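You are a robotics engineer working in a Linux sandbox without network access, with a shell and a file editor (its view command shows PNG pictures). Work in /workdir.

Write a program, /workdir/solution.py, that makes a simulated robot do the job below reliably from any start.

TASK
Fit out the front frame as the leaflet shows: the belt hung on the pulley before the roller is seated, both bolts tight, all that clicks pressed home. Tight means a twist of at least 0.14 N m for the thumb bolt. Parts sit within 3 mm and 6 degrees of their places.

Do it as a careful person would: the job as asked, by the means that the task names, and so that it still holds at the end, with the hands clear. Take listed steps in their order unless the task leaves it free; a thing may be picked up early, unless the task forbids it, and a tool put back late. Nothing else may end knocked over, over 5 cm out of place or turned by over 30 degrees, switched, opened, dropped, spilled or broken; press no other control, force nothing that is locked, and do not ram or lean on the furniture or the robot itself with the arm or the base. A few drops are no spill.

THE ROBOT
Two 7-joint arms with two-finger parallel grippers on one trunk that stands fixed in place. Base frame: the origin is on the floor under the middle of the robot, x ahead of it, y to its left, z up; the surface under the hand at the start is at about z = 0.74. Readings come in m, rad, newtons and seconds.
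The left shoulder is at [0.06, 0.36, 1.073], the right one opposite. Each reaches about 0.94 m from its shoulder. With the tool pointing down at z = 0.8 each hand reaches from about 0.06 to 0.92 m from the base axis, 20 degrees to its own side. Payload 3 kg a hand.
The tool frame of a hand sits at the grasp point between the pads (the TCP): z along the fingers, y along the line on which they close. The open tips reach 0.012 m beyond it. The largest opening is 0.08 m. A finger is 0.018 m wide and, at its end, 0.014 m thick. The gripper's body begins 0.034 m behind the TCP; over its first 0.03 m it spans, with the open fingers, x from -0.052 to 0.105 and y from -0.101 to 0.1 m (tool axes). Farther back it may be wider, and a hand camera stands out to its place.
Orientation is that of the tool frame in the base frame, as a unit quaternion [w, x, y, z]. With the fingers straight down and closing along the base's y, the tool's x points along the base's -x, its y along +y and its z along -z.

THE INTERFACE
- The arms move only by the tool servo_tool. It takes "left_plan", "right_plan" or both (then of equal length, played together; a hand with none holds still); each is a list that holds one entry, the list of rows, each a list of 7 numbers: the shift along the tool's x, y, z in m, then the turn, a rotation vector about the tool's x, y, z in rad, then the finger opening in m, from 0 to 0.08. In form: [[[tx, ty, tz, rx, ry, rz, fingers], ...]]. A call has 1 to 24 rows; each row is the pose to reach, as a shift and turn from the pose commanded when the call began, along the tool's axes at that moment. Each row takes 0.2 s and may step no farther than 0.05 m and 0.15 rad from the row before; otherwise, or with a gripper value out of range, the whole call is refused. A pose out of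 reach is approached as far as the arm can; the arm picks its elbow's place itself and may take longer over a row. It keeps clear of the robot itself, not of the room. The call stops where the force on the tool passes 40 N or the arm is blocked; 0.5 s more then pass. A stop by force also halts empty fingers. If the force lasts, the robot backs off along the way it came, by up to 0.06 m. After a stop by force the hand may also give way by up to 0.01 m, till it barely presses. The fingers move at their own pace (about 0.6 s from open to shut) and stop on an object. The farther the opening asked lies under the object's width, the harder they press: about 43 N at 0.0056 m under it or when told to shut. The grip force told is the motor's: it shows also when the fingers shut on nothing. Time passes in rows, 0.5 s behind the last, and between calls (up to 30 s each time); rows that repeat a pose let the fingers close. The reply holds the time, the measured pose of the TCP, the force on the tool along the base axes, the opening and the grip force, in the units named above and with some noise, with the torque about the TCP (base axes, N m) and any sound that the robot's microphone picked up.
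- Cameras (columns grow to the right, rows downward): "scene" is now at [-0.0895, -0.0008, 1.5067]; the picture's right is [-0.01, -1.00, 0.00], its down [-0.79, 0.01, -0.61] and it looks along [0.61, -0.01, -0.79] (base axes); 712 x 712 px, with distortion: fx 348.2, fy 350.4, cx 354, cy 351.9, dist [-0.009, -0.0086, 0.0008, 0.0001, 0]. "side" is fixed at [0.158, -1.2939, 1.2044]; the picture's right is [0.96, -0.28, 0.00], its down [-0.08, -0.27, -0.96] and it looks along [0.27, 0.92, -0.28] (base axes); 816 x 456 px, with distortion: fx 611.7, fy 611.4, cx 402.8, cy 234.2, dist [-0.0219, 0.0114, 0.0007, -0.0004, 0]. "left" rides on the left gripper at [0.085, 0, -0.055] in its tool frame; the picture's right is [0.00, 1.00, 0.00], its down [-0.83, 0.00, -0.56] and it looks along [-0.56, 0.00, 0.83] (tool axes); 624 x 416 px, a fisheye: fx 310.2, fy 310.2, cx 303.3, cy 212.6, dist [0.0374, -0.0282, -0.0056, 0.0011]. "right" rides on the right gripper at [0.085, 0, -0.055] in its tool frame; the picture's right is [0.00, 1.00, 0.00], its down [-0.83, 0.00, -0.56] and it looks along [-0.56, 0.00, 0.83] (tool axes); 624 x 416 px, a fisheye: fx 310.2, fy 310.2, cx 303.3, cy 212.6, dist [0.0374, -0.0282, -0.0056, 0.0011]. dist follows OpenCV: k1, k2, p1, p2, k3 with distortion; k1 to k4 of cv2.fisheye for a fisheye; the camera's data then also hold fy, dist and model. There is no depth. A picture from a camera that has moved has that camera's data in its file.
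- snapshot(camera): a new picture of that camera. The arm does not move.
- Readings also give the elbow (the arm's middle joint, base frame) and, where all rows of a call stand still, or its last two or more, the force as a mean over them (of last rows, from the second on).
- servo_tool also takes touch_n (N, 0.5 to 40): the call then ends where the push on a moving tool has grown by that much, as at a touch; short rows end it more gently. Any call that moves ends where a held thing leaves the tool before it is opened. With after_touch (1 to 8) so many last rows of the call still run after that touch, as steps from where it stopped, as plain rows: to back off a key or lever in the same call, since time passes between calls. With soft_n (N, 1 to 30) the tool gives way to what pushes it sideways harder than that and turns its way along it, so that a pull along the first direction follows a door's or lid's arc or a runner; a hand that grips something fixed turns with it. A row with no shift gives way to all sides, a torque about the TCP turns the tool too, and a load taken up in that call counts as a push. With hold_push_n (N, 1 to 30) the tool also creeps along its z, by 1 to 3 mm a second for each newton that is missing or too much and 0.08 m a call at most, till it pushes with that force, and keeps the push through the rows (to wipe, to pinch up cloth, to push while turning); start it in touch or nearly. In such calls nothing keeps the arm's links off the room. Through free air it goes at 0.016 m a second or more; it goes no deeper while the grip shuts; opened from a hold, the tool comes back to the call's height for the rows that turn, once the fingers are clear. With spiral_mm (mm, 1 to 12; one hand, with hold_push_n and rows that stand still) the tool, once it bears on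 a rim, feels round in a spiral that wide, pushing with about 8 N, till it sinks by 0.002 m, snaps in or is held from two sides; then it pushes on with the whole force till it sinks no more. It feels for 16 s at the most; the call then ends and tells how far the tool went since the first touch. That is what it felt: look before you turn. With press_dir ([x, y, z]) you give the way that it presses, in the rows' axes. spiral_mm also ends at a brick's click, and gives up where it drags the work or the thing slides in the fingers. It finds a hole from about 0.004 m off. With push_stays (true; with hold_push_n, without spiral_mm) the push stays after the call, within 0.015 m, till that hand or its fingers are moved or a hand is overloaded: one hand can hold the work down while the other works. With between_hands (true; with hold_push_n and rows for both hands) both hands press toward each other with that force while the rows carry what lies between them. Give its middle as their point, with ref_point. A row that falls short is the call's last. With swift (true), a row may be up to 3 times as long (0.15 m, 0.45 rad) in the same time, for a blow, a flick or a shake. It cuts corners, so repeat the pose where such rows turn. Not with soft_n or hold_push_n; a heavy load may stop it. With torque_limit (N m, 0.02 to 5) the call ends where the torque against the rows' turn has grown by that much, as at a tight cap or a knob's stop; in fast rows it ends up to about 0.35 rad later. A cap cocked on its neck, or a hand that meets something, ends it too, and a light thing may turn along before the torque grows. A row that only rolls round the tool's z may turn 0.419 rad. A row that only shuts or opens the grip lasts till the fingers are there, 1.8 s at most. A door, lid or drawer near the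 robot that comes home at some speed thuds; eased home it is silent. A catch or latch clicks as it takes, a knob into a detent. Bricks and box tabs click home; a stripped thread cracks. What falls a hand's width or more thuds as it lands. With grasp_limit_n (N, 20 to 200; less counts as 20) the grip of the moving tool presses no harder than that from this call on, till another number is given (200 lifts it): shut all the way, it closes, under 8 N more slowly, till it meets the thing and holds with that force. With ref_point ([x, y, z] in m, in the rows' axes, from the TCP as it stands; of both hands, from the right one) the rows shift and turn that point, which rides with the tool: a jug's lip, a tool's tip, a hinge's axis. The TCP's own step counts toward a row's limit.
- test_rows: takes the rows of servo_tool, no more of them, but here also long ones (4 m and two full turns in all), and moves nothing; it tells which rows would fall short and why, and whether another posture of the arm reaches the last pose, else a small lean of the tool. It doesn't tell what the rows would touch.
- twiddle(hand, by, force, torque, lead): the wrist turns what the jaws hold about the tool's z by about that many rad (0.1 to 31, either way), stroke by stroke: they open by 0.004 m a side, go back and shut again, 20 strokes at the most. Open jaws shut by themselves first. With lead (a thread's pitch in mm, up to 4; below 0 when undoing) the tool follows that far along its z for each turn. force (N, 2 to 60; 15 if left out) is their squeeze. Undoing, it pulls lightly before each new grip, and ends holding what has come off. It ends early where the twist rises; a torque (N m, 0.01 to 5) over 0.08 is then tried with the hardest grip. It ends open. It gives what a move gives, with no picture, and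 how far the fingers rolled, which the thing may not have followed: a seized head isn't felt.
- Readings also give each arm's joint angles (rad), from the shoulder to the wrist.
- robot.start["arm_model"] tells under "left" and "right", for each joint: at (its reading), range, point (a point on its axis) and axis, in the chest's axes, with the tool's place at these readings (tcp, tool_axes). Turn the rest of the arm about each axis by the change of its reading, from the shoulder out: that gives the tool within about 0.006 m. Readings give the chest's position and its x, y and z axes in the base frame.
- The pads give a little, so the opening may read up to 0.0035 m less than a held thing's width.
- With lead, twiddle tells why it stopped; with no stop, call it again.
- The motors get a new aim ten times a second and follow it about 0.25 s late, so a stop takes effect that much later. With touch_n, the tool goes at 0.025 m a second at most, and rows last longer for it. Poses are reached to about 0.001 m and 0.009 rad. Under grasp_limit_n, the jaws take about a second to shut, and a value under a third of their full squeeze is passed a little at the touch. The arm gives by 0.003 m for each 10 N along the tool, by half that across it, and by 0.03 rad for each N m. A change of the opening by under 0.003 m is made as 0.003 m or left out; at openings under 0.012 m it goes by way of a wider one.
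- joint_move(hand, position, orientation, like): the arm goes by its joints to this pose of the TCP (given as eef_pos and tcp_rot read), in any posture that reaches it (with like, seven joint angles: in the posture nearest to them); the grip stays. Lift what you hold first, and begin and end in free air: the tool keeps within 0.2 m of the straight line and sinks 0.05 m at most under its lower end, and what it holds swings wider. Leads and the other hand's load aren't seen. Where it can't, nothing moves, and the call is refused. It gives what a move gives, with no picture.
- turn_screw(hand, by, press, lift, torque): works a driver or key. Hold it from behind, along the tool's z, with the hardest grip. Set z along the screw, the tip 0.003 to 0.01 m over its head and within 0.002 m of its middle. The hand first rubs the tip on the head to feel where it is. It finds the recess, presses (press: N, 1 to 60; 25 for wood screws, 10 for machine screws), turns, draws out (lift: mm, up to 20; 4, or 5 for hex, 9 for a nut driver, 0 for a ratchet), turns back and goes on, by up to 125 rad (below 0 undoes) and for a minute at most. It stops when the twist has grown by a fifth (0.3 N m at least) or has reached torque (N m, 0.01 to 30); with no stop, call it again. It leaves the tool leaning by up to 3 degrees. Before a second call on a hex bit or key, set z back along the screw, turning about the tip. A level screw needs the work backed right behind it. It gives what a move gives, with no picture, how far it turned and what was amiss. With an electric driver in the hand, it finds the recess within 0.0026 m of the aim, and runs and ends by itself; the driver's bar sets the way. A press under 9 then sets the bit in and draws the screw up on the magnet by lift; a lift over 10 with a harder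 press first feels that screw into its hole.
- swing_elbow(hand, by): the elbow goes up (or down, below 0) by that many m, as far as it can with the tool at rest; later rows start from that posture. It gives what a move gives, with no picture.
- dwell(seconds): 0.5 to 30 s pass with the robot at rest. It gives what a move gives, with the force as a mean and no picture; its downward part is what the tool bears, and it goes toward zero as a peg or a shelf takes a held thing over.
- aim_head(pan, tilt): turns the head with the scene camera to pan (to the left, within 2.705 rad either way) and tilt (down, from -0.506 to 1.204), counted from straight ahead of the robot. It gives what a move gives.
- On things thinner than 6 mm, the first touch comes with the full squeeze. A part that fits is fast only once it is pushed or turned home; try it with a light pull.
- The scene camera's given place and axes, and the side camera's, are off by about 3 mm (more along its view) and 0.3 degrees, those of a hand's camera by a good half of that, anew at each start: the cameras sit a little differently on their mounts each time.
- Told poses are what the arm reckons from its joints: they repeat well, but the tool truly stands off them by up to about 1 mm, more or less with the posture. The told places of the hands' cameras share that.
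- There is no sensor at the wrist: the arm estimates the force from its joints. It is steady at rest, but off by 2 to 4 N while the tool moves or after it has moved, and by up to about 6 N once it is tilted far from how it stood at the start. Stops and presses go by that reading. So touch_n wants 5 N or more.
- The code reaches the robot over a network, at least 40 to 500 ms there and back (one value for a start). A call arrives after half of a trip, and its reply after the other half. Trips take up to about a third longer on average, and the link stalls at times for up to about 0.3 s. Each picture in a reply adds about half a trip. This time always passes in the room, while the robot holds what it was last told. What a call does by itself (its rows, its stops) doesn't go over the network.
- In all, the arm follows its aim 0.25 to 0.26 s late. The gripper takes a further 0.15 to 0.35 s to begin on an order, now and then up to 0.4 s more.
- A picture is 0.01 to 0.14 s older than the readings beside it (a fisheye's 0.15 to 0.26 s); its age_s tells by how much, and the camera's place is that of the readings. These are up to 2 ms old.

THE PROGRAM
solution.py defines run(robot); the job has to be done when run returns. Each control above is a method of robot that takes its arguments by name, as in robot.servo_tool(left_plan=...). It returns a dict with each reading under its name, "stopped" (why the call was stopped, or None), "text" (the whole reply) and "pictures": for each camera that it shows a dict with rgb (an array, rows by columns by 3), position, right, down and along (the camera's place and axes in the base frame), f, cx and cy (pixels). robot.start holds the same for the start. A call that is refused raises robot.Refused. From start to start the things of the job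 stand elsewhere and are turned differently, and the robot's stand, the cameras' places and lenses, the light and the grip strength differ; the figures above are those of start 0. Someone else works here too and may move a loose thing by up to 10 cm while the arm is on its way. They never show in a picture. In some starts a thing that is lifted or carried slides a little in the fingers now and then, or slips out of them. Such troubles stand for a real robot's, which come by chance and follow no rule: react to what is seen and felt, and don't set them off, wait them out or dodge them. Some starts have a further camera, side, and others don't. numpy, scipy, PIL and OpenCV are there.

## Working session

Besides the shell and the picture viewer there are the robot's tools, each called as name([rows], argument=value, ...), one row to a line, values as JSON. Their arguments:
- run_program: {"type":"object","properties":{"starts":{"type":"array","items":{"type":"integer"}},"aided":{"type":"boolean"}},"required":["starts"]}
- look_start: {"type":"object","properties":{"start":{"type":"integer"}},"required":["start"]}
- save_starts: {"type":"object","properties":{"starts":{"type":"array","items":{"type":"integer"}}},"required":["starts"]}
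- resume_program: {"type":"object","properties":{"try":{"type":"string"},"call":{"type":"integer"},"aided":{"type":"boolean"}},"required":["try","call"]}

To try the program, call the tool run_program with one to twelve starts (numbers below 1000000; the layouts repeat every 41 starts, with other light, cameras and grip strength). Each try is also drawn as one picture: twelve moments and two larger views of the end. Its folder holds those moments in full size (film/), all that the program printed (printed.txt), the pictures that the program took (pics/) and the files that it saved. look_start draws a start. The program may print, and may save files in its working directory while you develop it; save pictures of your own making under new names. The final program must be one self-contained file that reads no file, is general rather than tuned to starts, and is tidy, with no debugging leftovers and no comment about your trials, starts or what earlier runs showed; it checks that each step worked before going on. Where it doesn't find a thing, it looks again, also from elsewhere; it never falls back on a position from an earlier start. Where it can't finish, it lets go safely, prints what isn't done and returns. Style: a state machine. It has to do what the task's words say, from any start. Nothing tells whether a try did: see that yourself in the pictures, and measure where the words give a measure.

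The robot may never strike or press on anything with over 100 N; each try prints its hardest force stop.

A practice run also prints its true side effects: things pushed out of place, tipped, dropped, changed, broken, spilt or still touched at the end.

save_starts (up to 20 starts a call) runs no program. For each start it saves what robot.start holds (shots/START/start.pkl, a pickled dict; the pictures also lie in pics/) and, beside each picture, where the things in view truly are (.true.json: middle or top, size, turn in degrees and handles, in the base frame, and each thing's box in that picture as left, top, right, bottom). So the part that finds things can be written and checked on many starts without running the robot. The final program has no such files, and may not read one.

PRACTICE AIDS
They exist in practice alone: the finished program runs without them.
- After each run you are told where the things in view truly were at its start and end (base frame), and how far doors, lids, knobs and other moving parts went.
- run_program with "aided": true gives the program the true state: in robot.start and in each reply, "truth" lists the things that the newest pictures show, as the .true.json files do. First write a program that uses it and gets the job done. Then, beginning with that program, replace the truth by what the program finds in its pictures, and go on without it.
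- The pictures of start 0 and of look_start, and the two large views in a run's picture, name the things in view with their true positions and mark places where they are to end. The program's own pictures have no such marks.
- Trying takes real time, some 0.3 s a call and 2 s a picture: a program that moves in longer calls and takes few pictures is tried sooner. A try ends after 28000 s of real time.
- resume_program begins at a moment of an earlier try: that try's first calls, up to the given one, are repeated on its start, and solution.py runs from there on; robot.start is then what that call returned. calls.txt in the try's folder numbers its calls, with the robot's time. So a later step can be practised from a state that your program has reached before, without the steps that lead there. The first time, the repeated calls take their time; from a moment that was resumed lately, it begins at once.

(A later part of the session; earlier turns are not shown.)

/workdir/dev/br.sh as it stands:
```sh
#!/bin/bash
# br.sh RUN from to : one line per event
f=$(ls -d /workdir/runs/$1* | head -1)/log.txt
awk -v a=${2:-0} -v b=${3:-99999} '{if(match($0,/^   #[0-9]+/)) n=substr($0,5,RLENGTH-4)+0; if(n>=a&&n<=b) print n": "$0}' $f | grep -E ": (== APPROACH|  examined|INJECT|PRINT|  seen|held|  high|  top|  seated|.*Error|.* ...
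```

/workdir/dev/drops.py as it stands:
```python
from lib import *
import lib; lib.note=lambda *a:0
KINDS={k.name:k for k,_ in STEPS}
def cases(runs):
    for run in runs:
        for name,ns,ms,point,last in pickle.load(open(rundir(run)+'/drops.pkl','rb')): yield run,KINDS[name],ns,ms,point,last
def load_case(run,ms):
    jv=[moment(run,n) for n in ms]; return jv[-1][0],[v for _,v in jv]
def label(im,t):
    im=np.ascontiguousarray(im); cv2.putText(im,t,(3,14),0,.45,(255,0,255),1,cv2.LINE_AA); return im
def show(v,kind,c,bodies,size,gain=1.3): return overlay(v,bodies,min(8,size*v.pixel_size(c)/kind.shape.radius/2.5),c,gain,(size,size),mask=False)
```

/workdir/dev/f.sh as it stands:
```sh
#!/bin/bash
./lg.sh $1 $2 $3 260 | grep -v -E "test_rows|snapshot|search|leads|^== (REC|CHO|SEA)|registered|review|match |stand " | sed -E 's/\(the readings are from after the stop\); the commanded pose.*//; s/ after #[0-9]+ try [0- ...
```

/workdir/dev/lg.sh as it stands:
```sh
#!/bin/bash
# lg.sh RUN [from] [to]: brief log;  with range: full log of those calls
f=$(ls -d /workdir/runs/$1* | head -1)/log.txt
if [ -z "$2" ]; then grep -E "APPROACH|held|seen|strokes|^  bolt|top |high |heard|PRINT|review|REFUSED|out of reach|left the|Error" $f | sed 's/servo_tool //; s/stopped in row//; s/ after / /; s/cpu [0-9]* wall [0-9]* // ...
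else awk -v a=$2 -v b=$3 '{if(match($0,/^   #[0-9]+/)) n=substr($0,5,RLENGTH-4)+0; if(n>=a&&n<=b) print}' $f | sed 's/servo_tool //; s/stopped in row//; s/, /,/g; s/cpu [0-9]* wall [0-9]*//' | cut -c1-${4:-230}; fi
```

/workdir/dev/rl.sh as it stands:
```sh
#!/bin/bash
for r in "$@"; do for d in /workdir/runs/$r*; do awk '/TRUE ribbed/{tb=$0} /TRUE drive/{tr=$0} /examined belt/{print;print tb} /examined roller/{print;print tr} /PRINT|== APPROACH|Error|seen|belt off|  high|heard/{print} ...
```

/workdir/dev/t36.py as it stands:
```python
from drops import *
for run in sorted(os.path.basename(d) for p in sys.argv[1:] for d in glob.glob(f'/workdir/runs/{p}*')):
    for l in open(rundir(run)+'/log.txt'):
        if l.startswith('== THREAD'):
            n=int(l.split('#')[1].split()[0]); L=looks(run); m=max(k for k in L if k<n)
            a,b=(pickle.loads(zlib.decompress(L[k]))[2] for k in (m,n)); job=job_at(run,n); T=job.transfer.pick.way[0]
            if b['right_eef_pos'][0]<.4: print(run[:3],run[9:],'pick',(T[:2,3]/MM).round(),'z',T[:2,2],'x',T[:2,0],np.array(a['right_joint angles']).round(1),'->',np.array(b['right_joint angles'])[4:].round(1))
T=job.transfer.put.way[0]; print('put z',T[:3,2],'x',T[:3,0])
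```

run_program(starts=[38,39,43,44,47,48,52,53,74], aided=true)

```text
start 38: the program ran to its end; ended at 1937 s after 636 calls; force stops 1, the hardest at 40 N; side effects: none; picture: runs/037_start38/film.png
truly, at the start (base frame, m): drive roller middle [0.313, -0.015, 0.813], turned -90.0 degrees; ribbed belt middle [0.33, -0.409, 0.744], turned -67.0 degrees; frame wheel middle [0.44, 0.39, 0.769], turned -90.0 degrees; motor pad middle [0.658, 0.359, 0.749], turned -62.0 degrees; frame wheel middle [0.44, -0.42, 0.769], turned -90.0 degrees; motor pad middle [0.643, -0.391, 0.749], turned -113.0 degrees; finned power module middle [0.31, 0.35, 0.755], turned -86.0 degrees; capacitor middle [0.376, 0.411, 0.758], turned -59.0 degrees; cord grommet middle [0.371, 0.299, 0.751], turned 0.0 degrees; wheel hood middle [0.47, 0.295, 0.754], turned -103.0 degrees; deck cushion middle [0.55, 0.259, 0.747], turned -84.0 degrees; corner bumper middle [0.62, 0.254, 0.75], turned -105.0 degrees; thumb bolt middle [0.525, 0.39, 0.763], turned -90.0 degrees; wheel hood middle [0.454, -0.301, 0.754], turned -90.0 degrees; deck cushion middle [0.574, -0.299, 0.747], turned -78.0 degrees; corner bumper middle [0.644, -0.294, 0.75], turned -75.0 degrees
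truly, at the end (base frame, m): drive roller middle [0.441, -0.015, 0.814], turned -90.0 degrees; ribbed belt middle [0.318, -0.239, 0.744], turned -75.0 degrees; frame wheel middle [0.54, 0.226, 0.785], turned -90.0 degrees; motor pad middle [0.548, -0.125, 0.783], turned 150.0 degrees; frame wheel middle [0.541, -0.257, 0.785], turned -90.0 degrees; motor pad middle [0.548, -0.055, 0.783], turned -114.0 degrees; finned power module middle [0.542, 0.116, 0.789], turned -90.0 degrees; capacitor middle [0.542, 0.015, 0.792], turned -149.0 degrees; cord grommet middle [0.6, -0.015, 0.809], turned -90.0 degrees; wheel hood middle [0.54, 0.226, 0.804], turned 90.0 degrees; deck cushion middle [0.398, 0.195, 0.817], turned 51.0 degrees; corner bumper middle [0.6, 0.183, 0.82], turned -103.0 degrees; thumb bolt middle [0.44, 0.195, 0.816], turned -119.0 degrees; wheel hood middle [0.54, -0.256, 0.804], turned -89.0 degrees; deck cushion middle [0.398, -0.225, 0.817], turned 1.0 degrees; corner bumper middle [0.6, -0.213, 0.82], turned 180.0 degrees
[95] motor pad, lower: stopped in row 9 (left hand): the held thing left the tool; the commanded pose is now the measured one
[318] belt: no way to take it
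[333] belt: no way to take it
[347] belt: no way to take it
[362] belt: no way to take it
[376] belt: no way to take it
[391] SKIPPED belt
[407] belt: no way to take it
[421] belt: no way to take it
[436] belt: no way to take it
[451] belt: no way to take it
[466] belt: no way to take it
[481] SKIPPED belt
[634] Not done: belt
calls 636 clock 1937.1 wall 1907 cpu 288

start 39: the program ran to its end; ended at 1532 s after 500 calls; force stops 0; side effects: none; picture: runs/037_start39/film.png
truly, at the start (base frame, m): drive roller middle [0.313, -0.015, 0.813], turned -90.0 degrees; ribbed belt middle [0.336, -0.428, 0.744], turned -87.0 degrees; frame wheel middle [0.44, 0.39, 0.769], turned -90.0 degrees; motor pad middle [0.722, 0.369, 0.749], turned -114.0 degrees; frame wheel middle [0.44, -0.42, 0.769], turned -90.0 degrees; motor pad middle [0.602, -0.453, 0.749], turned -97.0 degrees; finned power module middle [0.315, 0.358, 0.755], turned -88.0 degrees; capacitor middle [0.382, 0.392, 0.758], turned -93.0 degrees; cord grommet middle [0.354, 0.231, 0.751], turned -11.0 degrees; wheel hood middle [0.457, 0.29, 0.754], turned -84.0 degrees; deck cushion middle [0.573, 0.282, 0.747], turned -98.0 degrees; corner bumper middle [0.643, 0.285, 0.75], turned -62.0 degrees; thumb bolt middle [0.525, 0.39, 0.763], turned -90.0 degrees; wheel hood middle [0.452, -0.284, 0.754], turned -93.0 degrees; deck cushion middle [0.529, -0.315, 0.747], turned -113.0 degrees; corner bumper middle [0.598, -0.285, 0.75], turned -120.0 degrees
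truly, at the end (base frame, m): drive roller middle [0.44, -0.014, 0.814], turned -90.0 degrees; ribbed belt middle [0.439, -0.18, 0.8], turned -6.0 degrees; frame wheel middle [0.541, 0.226, 0.785], turned -90.0 degrees; motor pad middle [0.548, -0.125, 0.783], turned -112.0 degrees; frame wheel middle [0.54, -0.256, 0.785], turned -90.0 degrees; motor pad middle [0.547, -0.055, 0.783], turned -94.0 degrees; finned power module middle [0.542, 0.116, 0.789], turned -90.0 degrees; capacitor middle [0.542, 0.015, 0.792], turned -137.0 degrees; cord grommet middle [0.6, -0.015, 0.809], turned 90.0 degrees; wheel hood middle [0.54, 0.226, 0.804], turned -90.0 degrees; deck cushion middle [0.398, 0.195, 0.817], turned 80.0 degrees; corner bumper middle [0.6, 0.183, 0.82], turned -78.0 degrees; thumb bolt middle [0.44, 0.195, 0.816], turned -119.0 degrees; wheel hood middle [0.54, -0.256, 0.804], turned -90.0 degrees; deck cushion middle [0.398, -0.225, 0.817], turned -19.0 degrees; corner bumper middle [0.6, -0.213, 0.82], turned -33.0 degrees
[59] capacitor, release: stopped in row 3 (left hand): the held thing left the tool; the commanded pose is now the measured one
[499] All parts are fitted.
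calls 500 clock 1531.8 wall 1367 cpu 96

start 43: the program ran to its end; ended at 1464 s after 525 calls; force stops 4, the hardest at 40 N; side effects: none; picture: runs/037_start43/film.png
truly, at the start (base frame, m): drive roller middle [0.313, -0.015, 0.813], turned -90.0 degrees; ribbed belt middle [0.331, -0.399, 0.744], turned -79.0 degrees; frame wheel middle [0.44, 0.39, 0.769], turned -90.0 degrees; motor pad middle [0.641, 0.342, 0.749], turned -62.0 degrees; frame wheel middle [0.44, -0.42, 0.769], turned -90.0 degrees; motor pad middle [0.577, -0.465, 0.749], turned -73.0 degrees; finned power module middle [0.298, 0.35, 0.755], turned -77.0 degrees; capacitor middle [0.376, 0.414, 0.758], turned -92.0 degrees; cord grommet middle [0.369, 0.287, 0.751], turned 5.0 degrees; wheel hood middle [0.469, 0.315, 0.754], turned -107.0 degrees; deck cushion middle [0.62, 0.277, 0.747], turned -92.0 degrees; corner bumper middle [0.676, 0.172, 0.75], turned -76.0 degrees; thumb bolt middle [0.525, 0.39, 0.763], turned -90.0 degrees; wheel hood middle [0.454, -0.306, 0.754], turned -58.0 degrees; deck cushion middle [0.57, -0.284, 0.747], turned -99.0 degrees; corner bumper middle [0.587, -0.359, 0.75], turned -66.0 degrees
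truly, at the end (base frame, m): drive roller middle [0.44, -0.015, 0.814], turned -90.0 degrees; ribbed belt middle [0.44, -0.178, 0.8], turned 0.0 degrees; frame wheel middle [0.541, 0.226, 0.785], turned -90.0 degrees; motor pad middle [0.548, -0.055, 0.783], turned 177.0 degrees; frame wheel middle [0.54, -0.256, 0.785], turned -90.0 degrees; motor pad middle [0.548, -0.125, 0.783], turned -10.0 degrees; finned power module middle [0.542, 0.116, 0.789], turned -90.0 degrees; capacitor middle [0.542, 0.015, 0.792], turned 179.0 degrees; cord grommet middle [0.599, -0.014, 0.809], turned -90.0 degrees; wheel hood middle [0.54, 0.226, 0.804], turned -89.0 degrees; deck cushion middle [0.398, 0.195, 0.817], turned -138.0 degrees; corner bumper middle [0.6, 0.183, 0.82], turned -57.0 degrees; thumb bolt middle [0.44, 0.195, 0.816], turned -120.0 degrees; wheel hood middle [0.54, -0.256, 0.804], turned -90.0 degrees; deck cushion middle [0.398, -0.225, 0.817], turned -65.0 degrees; corner bumper middle [0.6, -0.213, 0.82], turned -97.0 degrees
[524] All parts are fitted.
calls 525 clock 1463.5 wall 1398 cpu 119

start 44: the program ran to its end; ended at 1073 s after 380 calls; force stops 1, the hardest at 40 N; side effects: none; picture: runs/037_start44/film.png
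truly, at the start (base frame, m): drive roller middle [0.313, -0.015, 0.813], turned -90.0 degrees; ribbed belt middle [0.333, -0.388, 0.744], turned -86.0 degrees; frame wheel middle [0.44, 0.39, 0.769], turned -90.0 degrees; motor pad middle [0.657, 0.367, 0.749], turned -99.0 degrees; frame wheel middle [0.44, -0.42, 0.769], turned -90.0 degrees; motor pad middle [0.579, -0.469, 0.749], turned -69.0 degrees; finned power module middle [0.297, 0.37, 0.755], turned -76.0 degrees; capacitor middle [0.386, 0.349, 0.758], turned -83.0 degrees; cord grommet middle [0.347, 0.268, 0.751], turned 11.0 degrees; wheel hood middle [0.45, 0.314, 0.754], turned -96.0 degrees; deck cushion middle [0.488, 0.247, 0.747], turned -103.0 degrees; corner bumper middle [0.704, 0.274, 0.75], turned -95.0 degrees; thumb bolt middle [0.525, 0.39, 0.763], turned -90.0 degrees; wheel hood middle [0.471, -0.327, 0.754], turned -109.0 degrees; deck cushion middle [0.557, -0.341, 0.747], turned -69.0 degrees; corner bumper middle [0.617, -0.326, 0.75], turned -57.0 degrees
truly, at the end (base frame, m): drive roller middle [0.313, -0.017, 0.814], turned -90.0 degrees; ribbed belt middle [0.299, -0.212, 0.783], turned -4.0 degrees; frame wheel middle [0.54, 0.226, 0.785], turned -90.0 degrees; motor pad middle [0.548, -0.125, 0.783], turned -100.0 degrees; frame wheel middle [0.541, -0.256, 0.785], turned -90.0 degrees; motor pad middle [0.548, -0.055, 0.783], turned 20.0 degrees; finned power module middle [0.542, 0.116, 0.789], turned -90.0 degrees; capacitor middle [0.542, 0.015, 0.792], turned -157.0 degrees; cord grommet middle [0.6, -0.015, 0.809], turned -90.0 degrees; wheel hood middle [0.54, 0.226, 0.804], turned -90.0 degrees; deck cushion middle [0.488, 0.247, 0.747], turned -103.0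 degrees; corner bumper middle [0.704, 0.274, 0.75], turned -95.0 degrees; thumb bolt middle [0.525, 0.39, 0.763], turned -90.0 degrees; wheel hood middle [0.54, -0.256, 0.804], turned -90.0 degrees; deck cushion middle [0.557, -0.341, 0.747], turned -69.0 degrees; corner bumper middle [0.617, -0.326, 0.75], turned -57.0 degrees
[213] switch, release: the arm fell short
py", line 2036, in run
    state = getattr(self, state.name.lower())()
  File "solution.py", line 2178, in examine
    for seat in [*piece.kind.stands, *[self.seat] * (piece.kind is self.kind)]:
                                       ^^^^^^^^^
  File "solution.py", line 2047, in seat
    return hanging_belt(self.roller.pose) if self.kind is BELT else self.steps[0][1]
           ~~~~~~~~~~~~^^^^^^^^^^^^^^^^^^
  File "solution.py", line 514, in hanging_belt
    return shifted(roller @ BELT_ON_PULLEY, -BELT_SAG * Z)
                   ~~~~~~~^~~~~~~~~~~~~~~~
ValueError: matmul: Input operand 0 does not have enough dimensions (has 0, gufunc core with signature (n?,k),(k,m?)->(n?,m?) requires 1)

calls 380 clock 1072.2 wall 1083 cpu 143

start 47: the program ran to its end; ended at 1764 s after 585 calls; force stops 5, the hardest at 40 N; side effects: none; picture: runs/037_start47/film.png
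truly, at the start (base frame, m): drive roller middle [0.313, -0.015, 0.813], turned -90.0 degrees; ribbed belt middle [0.34, -0.4, 0.744], turned -80.0 degrees; frame wheel middle [0.44, 0.39, 0.769], turned -90.0 degrees; motor pad middle [0.673, 0.37, 0.749], turned -86.0 degrees; frame wheel middle [0.44, -0.42, 0.769], turned -90.0 degrees; motor pad middle [0.618, -0.406, 0.749], turned -85.0 degrees; finned power module middle [0.289, 0.355, 0.755], turned -93.0 degrees; capacitor middle [0.363, 0.4, 0.758], turned -94.0 degrees; cord grommet middle [0.396, 0.285, 0.751], turned -23.0 degrees; wheel hood middle [0.472, 0.29, 0.754], turned -92.0 degrees; deck cushion middle [0.558, 0.283, 0.747], turned -102.0 degrees; corner bumper middle [0.714, 0.301, 0.75], turned -80.0 degrees; thumb bolt middle [0.525, 0.39, 0.763], turned -90.0 degrees; wheel hood middle [0.469, -0.305, 0.754], turned -101.0 degrees; deck cushion middle [0.655, -0.332, 0.747], turned -77.0 degrees; corner bumper middle [0.606, -0.281, 0.75], turned -67.0 degrees
truly, at the end (base frame, m): drive roller middle [0.44, -0.015, 0.814], turned -90.0 degrees; ribbed belt middle [0.44, -0.178, 0.8], turned 0.0 degrees; frame wheel middle [0.539, 0.226, 0.785], turned -90.0 degrees; motor pad middle [0.548, -0.125, 0.783], turned -87.0 degrees; frame wheel middle [0.54, -0.256, 0.785], turned -90.0 degrees; motor pad middle [0.548, -0.055, 0.783], turned -85.0 degrees; finned power module middle [0.542, 0.116, 0.789], turned -90.0 degrees; capacitor middle [0.542, 0.015, 0.792], turned -169.0 degrees; cord grommet middle [0.6, -0.015, 0.809], turned 89.0 degrees; wheel hood middle [0.54, 0.226, 0.804], turned -89.0 degrees; deck cushion middle [0.398, 0.195, 0.817], turned 101.0 degrees;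 corner bumper middle [0.6, 0.183, 0.82], turned -124.0 degrees; thumb bolt middle [0.44, 0.195, 0.816], turned -119.0 degrees; wheel hood middle [0.54, -0.256, 0.804], turned -90.0 degrees; deck cushion middle [0.398, -0.225, 0.817], turned -48.0 degrees; corner bumper middle [0.6, -0.213, 0.82], turned 19.0 degrees
[506] cushion, carry: it has slid too far in the fingers
[535] cushion, lower: stopped in row 16 (left hand): the held thing left the tool; the commanded pose is now the measured one
[584] All parts are fitted.
calls 585 clock 1764.1 wall 1751 cpu 163

start 48: the program ran to its end; ended at 1712 s after 588 calls; force stops 5, the hardest at 40 N; side effects: none; picture: runs/037_start48/film.png
truly, at the start (base frame, m): drive roller middle [0.313, -0.015, 0.813], turned -90.0 degrees; ribbed belt middle [0.324, -0.406, 0.744], turned -90.0 degrees; frame wheel middle [0.44, 0.39, 0.769], turned -90.0 degrees; motor pad middle [0.598, 0.353, 0.749], turned -112.0 degrees; frame wheel middle [0.44, -0.42, 0.769], turned -90.0 degrees; motor pad middle [0.64, -0.357, 0.749], turned -78.0 degrees; finned power module middle [0.313, 0.348, 0.755], turned -81.0 degrees; capacitor middle [0.378, 0.415, 0.758], turned -86.0 degrees; cord grommet middle [0.334, 0.198, 0.751], turned -11.0 degrees; wheel hood middle [0.455, 0.266, 0.754], turned -94.0 degrees; deck cushion middle [0.593, 0.255, 0.747], turned -69.0 degrees; corner bumper middle [0.679, 0.279, 0.75], turned -67.0 degrees; thumb bolt middle [0.525, 0.39, 0.763], turned -90.0 degrees; wheel hood middle [0.449, -0.359, 0.754], turned -100.0 degrees; deck cushion middle [0.533, -0.325, 0.747], turned -111.0 degrees; corner bumper middle [0.467, -0.293, 0.75], turned -119.0 degrees
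truly, at the end (base frame, m): drive roller middle [0.441, -0.015, 0.814], turned -90.0 degrees; ribbed belt middle [0.441, -0.178, 0.8], turned 0.0 degrees; frame wheel middle [0.541, 0.226, 0.785], turned -90.0 degrees; motor pad middle [0.548, -0.124, 0.783], turned -97.0 degrees; frame wheel middle [0.54, -0.256, 0.785], turned -90.0 degrees; motor pad middle [0.548, -0.055, 0.783], turned -64.0 degrees; finned power module middle [0.543, 0.116, 0.789], turned -90.0 degrees; capacitor middle [0.542, 0.015, 0.792], turned -176.0 degrees; cord grommet middle [0.6, -0.015, 0.809], turned -90.0 degrees; wheel hood middle [0.54, 0.226, 0.804], turned -90.0 degrees; deck cushion middle [0.398, 0.195, 0.817], turned 111.0 degrees; corner bumper middle [0.6, 0.183, 0.82], turned -98.0 degrees; thumb bolt middle [0.44, 0.195, 0.816], turned -120.0 degrees; wheel hood middle [0.54, -0.256, 0.804], turned -91.0 degrees; deck cushion middle [0.398, -0.225, 0.817], turned -172.0 degrees; corner bumper middle [0.6, -0.213, 0.82], turned -148.0 degrees
[587] All parts are fitted.
calls 588 clock 1711.7 wall 1699 cpu 171

start 52: the program ran to its end; ended at 1331 s after 466 calls; force stops 1, the hardest at 40 N; side effects: none; picture: runs/037_start52/film.png
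truly, at the start (base frame, m): drive roller middle [0.313, -0.015, 0.813], turned -90.0 degrees; ribbed belt middle [0.322, -0.416, 0.744], turned -89.0 degrees; frame wheel middle [0.44, 0.39, 0.769], turned -90.0 degrees; motor pad middle [0.614, 0.373, 0.749], turned -67.0 degrees; frame wheel middle [0.44, -0.42, 0.769], turned -90.0 degrees; motor pad middle [0.717, -0.395, 0.749], turned -80.0 degrees; finned power module middle [0.29, 0.343, 0.755], turned -86.0 degrees; capacitor middle [0.367, 0.371, 0.758], turned -65.0 degrees; cord grommet middle [0.402, 0.256, 0.751], turned -27.0 degrees; wheel hood middle [0.472, 0.271, 0.754], turned -83.0 degrees; deck cushion middle [0.565, 0.307, 0.747], turned -80.0 degrees; corner bumper middle [0.614, 0.261, 0.75], turned -69.0 degrees; thumb bolt middle [0.525, 0.39, 0.763], turned -90.0 degrees; wheel hood middle [0.459, -0.358, 0.754], turned -102.0 degrees; deck cushion middle [0.505, -0.286, 0.747], turned -70.0 degrees; corner bumper middle [0.68, -0.207, 0.75], turned -121.0 degrees
truly, at the end (base frame, m): drive roller middle [0.313, -0.017, 0.813], turned -90.0 degrees; ribbed belt middle [0.313, -0.18, 0.8], turned -2.0 degrees; frame wheel middle [0.539, 0.225, 0.785], turned -90.0 degrees; motor pad middle [0.548, -0.124, 0.783], turned -65.0 degrees; frame wheel middle [0.541, -0.256, 0.785], turned -90.0 degrees; motor pad middle [0.548, -0.055, 0.783], turned -79.0 degrees; finned power module middle [0.542, 0.116, 0.789], turned -90.0 degrees; capacitor middle [0.542, 0.015, 0.792], turned -125.0 degrees; cord grommet middle [0.6, -0.015, 0.809], turned -90.0 degrees; wheel hood middle [0.54, 0.226, 0.804], turned -90.0 degrees; deck cushion middle [0.565, 0.307, 0.747], turned -80.0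 degrees; corner bumper middle [0.614, 0.261, 0.75], turned -69.0 degrees; thumb bolt middle [0.525, 0.39, 0.763], turned -90.0 degrees; wheel hood middle [0.54, -0.256, 0.804], turned -90.0 degrees; deck cushion middle [0.505, -0.286, 0.747], turned -70.0 degrees; corner bumper middle [0.68, -0.207, 0.75], turned -121.0 degrees
[296] switch, carry: the arm fell short
py", line 2036, in run
    state = getattr(self, state.name.lower())()
  File "solution.py", line 2178, in examine
    for seat in [*piece.kind.stands, *[self.seat] * (piece.kind is self.kind)]:
                                       ^^^^^^^^^
  File "solution.py", line 2047, in seat
    return hanging_belt(self.roller.pose) if self.kind is BELT else self.steps[0][1]
           ~~~~~~~~~~~~^^^^^^^^^^^^^^^^^^
  File "solution.py", line 514, in hanging_belt
    return shifted(roller @ BELT_ON_PULLEY, -BELT_SAG * Z)
                   ~~~~~~~^~~~~~~~~~~~~~~~
ValueError: matmul: Input operand 0 does not have enough dimensions (has 0, gufunc core with signature (n?,k),(k,m?)->(n?,m?) requires 1)

calls 466 clock 1330.5 wall 1341 cpu 222

start 53: the program ran to its end; ended at 1539 s after 545 calls; force stops 3, the hardest at 40 N; side effects: none; picture: runs/037_start53/film.png
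truly, at the start (base frame, m): drive roller middle [0.313, -0.015, 0.813], turned -90.0 degrees; ribbed belt middle [0.313, -0.373, 0.744], turned -90.0 degrees; frame wheel middle [0.44, 0.39, 0.769], turned -90.0 degrees; motor pad middle [0.716, 0.4, 0.749], turned -118.0 degrees; frame wheel middle [0.44, -0.42, 0.769], turned -90.0 degrees; motor pad middle [0.658, -0.33, 0.749], turned -87.0 degrees; finned power module middle [0.307, 0.349, 0.755], turned -107.0 degrees; capacitor middle [0.382, 0.409, 0.758], turned -90.0 degrees; cord grommet middle [0.345, 0.201, 0.751], turned 19.0 degrees; wheel hood middle [0.449, 0.256, 0.754], turned -87.0 degrees; deck cushion middle [0.495, 0.33, 0.747], turned -69.0 degrees; corner bumper middle [0.67, 0.292, 0.75], turned -89.0 degrees; thumb bolt middle [0.525, 0.39, 0.763], turned -90.0 degrees; wheel hood middle [0.419, -0.29, 0.754], turned -82.0 degrees; deck cushion middle [0.646, -0.216, 0.747], turned -103.0 degrees; corner bumper middle [0.718, -0.295, 0.75], turned -105.0 degrees
truly, at the end (base frame, m): drive roller middle [0.441, -0.015, 0.814], turned -90.0 degrees; ribbed belt middle [0.441, -0.179, 0.8], turned 0.0 degrees; frame wheel middle [0.541, 0.226, 0.785], turned -90.0 degrees; motor pad middle [0.548, -0.125, 0.783], turned -118.0 degrees; frame wheel middle [0.541, -0.256, 0.785], turned -90.0 degrees; motor pad middle [0.547, -0.055, 0.783], turned -56.0 degrees; finned power module middle [0.542, 0.116, 0.789], turned -90.0 degrees; capacitor middle [0.542, 0.014, 0.792], turned -136.0 degrees; cord grommet middle [0.6, -0.015, 0.809], turned 90.0 degrees; wheel hood middle [0.54, 0.226, 0.804], turned -90.0 degrees; deck cushion middle [0.398, 0.195, 0.817], turned -143.0 degrees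; corner bumper middle [0.6, 0.183, 0.82], turned -89.0 degrees; thumb bolt middle [0.44, 0.195, 0.816], turned -120.0 degrees; wheel hood middle [0.54, -0.256, 0.804], turned -90.0 degrees; deck cushion middle [0.398, -0.225, 0.817], turned -74.0 degrees; corner bumper middle [0.6, -0.213, 0.82], turned -101.0 degrees
[542] All parts are fitted.
calls 545 clock 1538.6 wall 1393 cpu 125

start 74: the program ran to its end; ended at 1621 s after 556 calls; force stops 1, the hardest at 40 N; side effects: none; picture: runs/037_start74/film.png
truly, at the start (base frame, m): drive roller middle [0.513, -0.015, 0.813], turned -90.0 degrees; ribbed belt middle [0.53, -0.397, 0.744], turned -74.0 degrees; frame wheel middle [0.64, 0.39, 0.769], turned -90.0 degrees; motor pad middle [0.917, 0.335, 0.749], turned -115.0 degrees; frame wheel middle [0.64, -0.42, 0.769], turned -90.0 degrees; motor pad middle [0.826, -0.437, 0.749], turned -70.0 degrees; finned power module middle [0.493, 0.351, 0.755], turned -96.0 degrees; capacitor middle [0.578, 0.371, 0.758], turned -113.0 degrees; cord grommet middle [0.537, 0.186, 0.751], turned 29.0 degrees; wheel hood middle [0.651, 0.288, 0.754], turned -103.0 degrees; deck cushion middle [0.782, 0.254, 0.747], turned -89.0 degrees; corner bumper middle [0.908, 0.266, 0.75], turned -82.0 degrees; thumb bolt middle [0.725, 0.39, 0.763], turned -90.0 degrees; wheel hood middle [0.644, -0.305, 0.754], turned -89.0 degrees; deck cushion middle [0.794, -0.328, 0.747], turned -94.0 degrees; corner bumper middle [0.904, -0.333, 0.75], turned -90.0 degrees
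truly, at the end (base frame, m): drive roller middle [0.641, -0.015, 0.814], turned -90.0 degrees; ribbed belt middle [0.641, -0.178, 0.8], turned 0.0 degrees; frame wheel middle [0.74, 0.226, 0.785], turned -90.0 degrees; motor pad middle [0.748, -0.125, 0.783], turned -132.0 degrees; frame wheel middle [0.741, -0.256, 0.785], turned -90.0 degrees; motor pad middle [0.747, -0.055, 0.783], turned -53.0 degrees; finned power module middle [0.742, 0.116, 0.789], turned -90.0 degrees; capacitor middle [0.742, 0.015, 0.792], turned -142.0 degrees; cord grommet middle [0.8, -0.015, 0.809], turned 90.0 degrees; wheel hood middle [0.74, 0.226, 0.804], turned -90.0 degrees; deck cushion middle [0.598, 0.195, 0.817], turned 43.0 degrees; corner bumper middle [0.8, 0.183, 0.82], turned -36.0 degrees; thumb bolt middle [0.64, 0.195, 0.816], turned -120.0 degrees; wheel hood middle [0.74, -0.256, 0.804], turned -90.0 degrees; deck cushion middle [0.598, -0.225, 0.817], turned -139.0 degrees; corner bumper middle [0.8, -0.213, 0.82], turned -58.0 degrees
[129] breaker, grasp: the fingers closed to 9 mm
[555] All parts are fitted.
calls 556 clock 1620.6 wall 1542 cpu 162
```

```bash
cd /workdir/dev; ./br.sh 037_start38 255 335 230; for s in 44 52 39; do n=$(grep -m1 "== THREAD" ../runs/037_start$s/log.txt | sed -E 's/.*#([0-9]+).*/\1/'); ./f.sh 037_start$s $((n-6)) $((n+9)) 150 | grep -v "^==\|TRUE drive"; done
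```

```text
256: > hood try 1 | left cost 2.34 [-30,309.7,-0.4] hold [0,1,23.4,-15.7,15.7,89] open 75.00 way 2  seen [0,-0.1,-0.1,0,0,-0.2] 1.82 1.00; held 1.41 [0.2,-0.1,-0.7] 1.41 [0.2,-0.1,-0.7] 1.45 [0.1,0.6,-3]; high 1.08;
271: > belt try 1 | right cost 0.44 [-169.5,-394.3,0.2] hold [48.2,2.1,16.6,-35.2,35.2,84.9] open 20.00 way 2  seen [-0.4,-0.7,0,0,0,0] 1.86 0.78; held 1.55 [-0.9,-0.2,-0.6] 1.56 [-1,-1.1,-0.1] 1.56 [-1,-1.1,-0.1]; seen [0,-2.6,0,
297: examined belt [-179. -168. 61.] tilt 88.04 0.74 0.72
318: examined belt [-182. -224. 4.] tilt 0.04 1.88 1.00
318: PRINT belt: no way to take it
333: examined belt [-182. -224. 4.] tilt 0.04 1.86 1.00
333: PRINT belt: no way to take it

#355 right r14 p=[-177.4,-420.7,87.9] F=[1,0,0] w=79.6 g=0 
TRUE ribbed belt [-167,-373,4] yaw -86 tilt 0
seen [-0.2,-0.5,0,0,-0,-0] 1.86 0.79
#357 right r20 tn8 p=[-176.9,-420.4,16.7] F=[2,0,2] w=20.2 g=0 
#358 right r6 p=[-177,-420.4,16.7] F=[2,0,2] w=2.5 g=40 
#359 right r6 p=[-176.7,-420.9,41.3] F=[1,0,0] w=2.5 g=40 
#360 right r23 p=[-144.9,-254.5,84.3] F=[-2,0,0] w=2.5 g=40 
TRUE ribbed belt [-194,-249,79] yaw 10 tilt 90
held 1.58 [-0.4,-0.3,-0.5] 1.61 [0.8,-2.9,0.5] 1.61 [0.8,-2.9,0.5]
#362 right r24 tn8 p=[-139.9,-203.3,84] F=[-2,0,0] w=2.5 g=40 
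#363 right r24 tn8 p=[-126.9,-174.9,80.3] F=[-2,1,0] w=2.5 g=40 
#364 right r6 p=[-127.9,-175.1,80] F=[-4,1,0] w=9 g=1 
#365 right r13 p=[-108.1,-224.5,130.1] F=[-2,0,-2] w=8.6 g=0 
#366 right r10 p=[-186.8,-169.7,144.1] F=[0,-1,1] w=79.9 g=0 
TRUE ribbed belt [-201,-197,43] yaw -4 tilt 125
seen [0,-2.3,0,0,0,0] 0.77 1
#369 right r7 p=[-189,-177.7,213.8] F=[-1,0,2] w=79.9 g=0 
TRUE ribbed belt [-201,-197,43] yaw -4 tilt 125

#408 right r14 p=[-173.8,-448.5,85.8] F=[-1,1,1] w=79.5 g=0 
TRUE ribbed belt [-178,-401,4] yaw -89 tilt 0
seen [-0.3,-0.6,0.1,0,-0,-0] 1.76 0.79
#410 right r20 tn8 p=[-174.7,-449.2,15.8] F=[-2,0,0] w=20.3 g=0 
#411 right r6 p=[-174.7,-449.2,15.9] F=[-1,0,0] w=2.3 g=42 
#412 right r6 p=[-174.8,-449.1,41] F=[-1,0,1] w=2.3 g=42 
#413 right r21 p=[-145.1,-254.7,84.2] F=[0,0,-1] w=2.3 g=42 
TRUE ribbed belt [-194,-252,77] yaw 12 tilt 89
held 0.95 [-0.1,0.3,0.4] 1.59 [3.9,-4,-0] 1.59 [3.9,-4,-0]
#415 right r24 tn8 p=[-141.3,-199.7,83.8] F=[0,1,-1] w=2.3 g=42 
#416 right r24 tn8 p=[-128.8,-170.3,80.7] F=[1,2,0] w=2.3 g=42 
#417 right r3 tn8 p=[-127.6,-170.3,80.6] F=[1,3,0] w=2.3 g=42 
#418 right r6 p=[-128.6,-170.1,80.5] F=[-2,2,0] w=9 g=1 
#419 right r13 p=[-108.1,-219.8,129.1] F=[0,2,0] w=8.7 g=0 
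#420 right r11 p=[-186.7,-169.9,144] F=[1,0,-1] w=79.8 g=0 
TRUE ribbed belt [-197,-200,49] yaw 10 tilt 75
seen [0,-1.9,0,0,0,0] 1.38 1
#423 right r7 p=[-187.4,-166.6,172.6] F=[0,2,-3] w=79.8 g=0 

TRUE ribbed belt [-164,-413,4] yaw -87 tilt 0
seen [0.3,-0.5,0,-0,-0,-0] 1.85 0.80
#249 right r20 tn8 p=[-185.4,-455.5,17.2] F=[-4,0,1] w=19.8 g=0 
#250 right r6 p=[-185.3,-455.5,17.2] F=[-4,0,1] w=2.2 g=27 
#251 right r6 p=[-185.6,-455.4,41.6] F=[-3,2,0] w=2.2 g=26 
#252 right r24 p=[-142,-286.9,81.6] F=[-3,1,1] w=2.2 g=27 
#253 right r6 p=[-145.1,-255.1,83.8] F=[-3,1,1] w=2.2 g=28 
TRUE ribbed belt [-194,-249,77] yaw 8 tilt 90
held 1.65 [-0.2,0.1,0.2] 1.65 [-0.2,0.1,0.2] 1.66 [-1.8,-0.1,3.6]
#255 right r24 tn8 p=[-140.8,-203.4,83.2] F=[-4,1,0] w=2.2 g=27 
#256 right r24 tn8 p=[-128.4,-175.9,79.5] F=[-2,0,2] w=2.2 g=27 
#257 right r6 p=[-128.5,-175.9,79.5] F=[-2,0,2] w=8.8 g=0 
#258 right r13 p=[-108.3,-225.4,128.7] F=[-2,2,0] w=8.5 g=0 
#259 right r11 p=[-186.6,-169.9,144.2] F=[-1,0,0] w=79.5 g=0 
TRUE ribbed belt [-187,-166,59] yaw 0 tilt 90
seen [0,-0.5,0,0,0,0] 1.50 1
#262 right r7 p=[-186.7,-168.2,171.8] F=[0,0,0] w=79.5 g=0 
TRUE ribbed belt [-187,-166,59] yaw 0 tilt 90
```

```bash
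cd /workdir/dev; OMP_NUM_THREADS=1 python t36.py 037 2>&1 | cut -c1-230 | sed -E 's/ z \[.*\] x \[[^]]*\]//'; grep -E "TRUE ribbed|belt off|^== (ADV|APP).*(belt|roller|bolt)" ../runs/037_start39/log.txt | sed -E 's/cpu.*//' | uniq | tail -18 | cut -c1-130; ./br.sh 037_start52 420 470 260; grep -h "belt off" ../runs/03[1-7]*/log.txt | awk '{printf "%s; ", substr($0,12)}' | tr -s ' '
```

```text
037 38 pick [-180. -442.] [-0.2  0.2 -0.2  2.6 -0.   1.2 -0.1] -> [ 1.3  0.8 -3. ]
037 39 pick [-186. -455.] [-0.4  0.2 -0.   2.6  0.1  1.1  0. ] -> [ 1.3  0.8 -3. ]
037 43 pick [-180. -431.] [-0.1  0.2 -0.2  2.6  0.   1.2 -0. ] -> [ 1.3  0.8 -3. ]
037 44 pick [-177. -421.] [-0.1  0.2 -0.2  2.6  0.   1.1 -0. ] -> [ 1.3  0.8 -3. ]
037 47 pick [-171. -432.] [-0.2  0.2 -0.1  2.5  0.   1.2 -0. ] -> [ 1.3  0.8 -3. ]
037 48 pick [-187. -438.] [-0.1  0.2 -0.2  2.6 -0.   1.1 -0.1] -> [ 1.3  0.8 -3. ]
037 52 pick [-175. -450.] [-0.5  0.2  0.2  2.6 -0.3  1.2 -0.1] -> [ 1.3  0.8 -3. ]
037 53 pick [-197. -405.] [-0.   0.2 -0.2  2.6  0.   1.1 -0. ] -> [ 1.3  0.8 -3. ]
put
      TRUE ribbed belt [-187.0, -166.0, 59.0] yaw 0.00 tilt 90 [0.733, 0.866]
      TRUE ribbed belt [-187.0, -164.0, 59.0] yaw 0.00 tilt 90 [0.732, 0.866]
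  belt off [ 0.2 -1.2  0.4] 0.22
== ADVANCE belt after #297 try 3 
== APPROACH roller after #300 try 1 
      TRUE ribbed belt [-187.0, -164.0, 59.0] yaw 0.00 tilt 90 [0.732, 0.866]
      TRUE ribbed belt [-59.0, -165.0, 60.0] yaw 0.00 tilt 90 [0.733, 0.867]
== APPROACH roller after #314 try 2 
      TRUE ribbed belt [-59.0, -165.0, 60.0] yaw 0.00 tilt 90 [0.733, 0.867]
      TRUE ribbed belt [-60.0, -164.0, 60.0] yaw 1.00 tilt 90 [0.733, 0.867]
== ADVANCE roller after #324 try 2 
      TRUE ribbed belt [-60.0, -164.0, 60.0] yaw 1.00 tilt 90 [0.733, 0.867]
  belt off [ 0.5 -0.9  0.3] 0.64
== ADVANCE belt after #334 try 1 
== APPROACH thumb bolt after #335 try 1 
== ADVANCE thumb bolt after #383 try 1 
== APPROACH thumb bolt after #385 try 1 
== ADVANCE thumb bolt after #431 try 1 
 seen [0,-1.9,0,0,0,0] 1.38 1.00;
434: examined belt [-196. -195. 48.] tilt 74.45 1.22 0.92
443: > belt try 3 | left cost 8.28 [-196.6,-190.7,46.3] hold [11.1,-52.7,4.7,-52.4,-90.7,90.7] open 24.00 way 2  seen [1.3,4.2,4.5,8,0,-2.2] 1.77 0.91; seen [0,0,0,0,0,0] 1.10 1.00;
466: ValueError: matmul: Input operand 0 does not have enough dimensions (has 0,gufunc core with signature (n?,k),(k,m?)->(n?,m?) requires 1)

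[ 2.4 -160.1 -54.3] 89.98; [ 2.4 -206.1 -54.3] 89.98; [ 0.8 -1.6 0.5] 0.06; [ 0.7 -0.8 0.5] 0.19; [ 33.1 -147.4 -54.2] 90.00; [ 33.1 -193.8 -54.2] 90.00; [0. 0. 0.] 0.00; [ 26.7 -212.1 -54.3] 89.99; [0. 0. 0.] 0.00; [ 0.9 -1.8 0.6] 0.41; [ -6.4 -195.3 -54.2] 89.99; [ 0.8 -1.6 0.5] 2.18; [ 0.9 -0.9 0.2] 2.33; [ 21.9 -191. -54.5] 90.00; [ 21.9 -236.9 -54.5] 90.00; [ 0.3 -1.9 0.5] 0.49; [-0.1 -1.3 0.4] 0.56; [ 10.2 -167.8 -54.3] 89.99; [ 10.2 -213.6 -54.3] 89.99; [-18.3 -32.1 -14. ] 44.22; [ 0.3 -2.9 0.8] 1.47; [-5.2 4.1 3.5] 5.06; [1.4 5.8 1.2] 4.23; [-0.8 -0.4 0.9] 0.60; [0.7 0. 0.7] 0.29; [ -3.4 -181. -54.3] 89.99; [ -3.4 -227.7 -54.3] 89.99; [-0. -4.1 0.1] 0.35; [-0.1 -0.6 0.1] 0.81; [-0.1 -0.1 0.4] 0.72; [0. 0. 0.] 0.00; [ 0.8 -3.2 0.3] 0.39; [0.5 0.3 0.4] 0.65; [ -4.3 -160.6 -54.2] 89.98; [ -4.3 -206.6 -54.2] 89.98; [-26.5 3.4 3.9] 26.12; [ 0. -1. -3.5] 3.47; [ 0.9 -0.5 0.7] 1.57; [ 1.2 -0.5 0.6] 0.31; [ 0.8 -0.9 0.4] 0.56; [ 15.3 -198.8 -54.1] 89.99; [ 15.3 -245.2 -54.1] 89.99; [-0.4 4.7 3.3] 6.28; [-0.1 -0.3 0.3] 0.32; [0.2 0.7 0.3] 0.28; [ 19.6 -195.8 -54.2] 89.99; [-4.9 5. 2.4] 6.34; [0.2 0.6 0.4] 0.95; [0.4 0.4 0.4] 0.66; [ 17.1 -172.4 -54.3] 89.98; [ 17.1 -219. -54.3] 89.98; [-5.8 5.2 2.8] 8.32; [-3.7 2.1 1.8] 5.97; [1.2 0.2 1. ] 0.12; [0.6 0.3 0.6] 0.21; [ 19. -211.3 -54.3] 89.97; [-0.8 -2. 0.6] 2.93; [-0.3 -0.2 0.5] 0.91; [ 0.7 -0. 0.5] 0.95; [ 7.1 -214.8 -54.2] 90.00; [-3.6 -0.8 1.2] 2.97; [-0.1 -0.1 0.7] 0.73; [0.8 0.3 0.3] 0.61; [ 20.4 -175.7 -54.5] 89.99; [ 20.4 -221.3 -54.5] 89.99; [-0.4 6. 3.4] 4.69; [-0.3 -2.4 0.6] 0.75; [-1.5 4.4 3.6] 5.21; [ 0.3 -0.4 0.5] 0.05; [-0.1 0.3 0.5] 0.12; [ 35.2 -247.8 -54.3] 89.98; [1. 4.8 3.6] 7.26; [ 0.1 -0.5 0.5] 0.18; [ 0.3 -0.2 0.7] 0.35; [ -4.3 -206.6 -54.3] 89.98; [ 0.1 -0.3 0.4] 0.61; [ 0.7 -0.2 0.1] 0.47; [ 15.3 -245.6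 -54.1] 89.99; [-0.5 -4.7 0.8] 0.86; [-0.1 -0.6 0.8] 0.15; [-0.3 -0. 0.8] 0.42; [ 21. -266.8 -54.5] 89.99; [ 21. -221.4 -54.5] 89.99; [ 0.6 -2.4 0.6] 0.54; [-0.2 -0. 0.5] 0.90; [0.8 0.1 0.4] 0.96; [ 17.5 -231.3 -54.1] 89.98; [ 5.2 -58.8 -54.5] 89.97; [ 5.1 -58.8 -54.5] 89.96; [ 5.2 -58.8 -54.5] 89.97; [ 5.1 -58.8 -54.4] 89.96; [ 5.2 -58.8 -54.5] 89.97; [-121.9 -61.1 -55.5] 89.96; [-121.9 -61.1 -55.5] 90.00; [-121.9 -61.1 -55.5] 90.00; [-121.9 -61. -55.5] 90.00; [-121.9 -61.1 -55.5] 89.99; [ 22.9 -249.2 -54.2] 90.00; [ 0.2 -3. 0.3] 0.06; [ 0.2 -1.2 0.4] 0.22; [ 0.5 -0.9 0.3] 0.64; [ 18.1 -174.8 -54.3] 89.98; [ 18.1 -221. -54.3] 89.98; [ 0.5 -6.1 0.8] 0.82; [ 0.3 -0.5 0.4] 0.93; [-0. 0.2 0.3] 0.90; [ 20.7 -164.1 -54.3] 89.99; [ 20.7 -210.9 -54.3] 89.99; [ 27.1 -175.2 -54.2] 89.99; [ 27.1 -221.4 -54.2] 89.99; [ 0.1 -3.5 0.4] 0.60; [-0.1 0. 0.8] 0.32; [0.8 0.5 0.7] 0.34; [ 10.6 -180.5 -54.3] 89.99; [ 10.6 -227.9 -54.3] 89.99; [ 0. -4.1 0.3] 0.05; [ 0.4 6.2 -0.2] 3.32; [ 0.1 -0.1 0.2] 0.03; [0.9 0.4 0.3] 0.02; [ 9.8 -283.8 -54.5] 89.96; [ 9.8 -238.2 -54.5] 89.96; [ -9.5 -30.6 -11.4] 15.62; [ 0.2 -148.6 -54.3] 89.98; [ 0.2 -195.1 -54.3] 89.98; [-0.5 4.7 3.2] 6.49; [ 0.2 -0.9 0.3] 0.50; [ 0.8 -0.2 0.3] 0.28; [ 16.9 -172.8 -54.3] 89.98; [ 16.9 -217.9 -54.3] 89.98; [ 0.4 -4.7 0.5] 0.94; [ 0.2 -0.6 0.2] 0.39; [0.9 0.1 0.3] 0.09; 
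```

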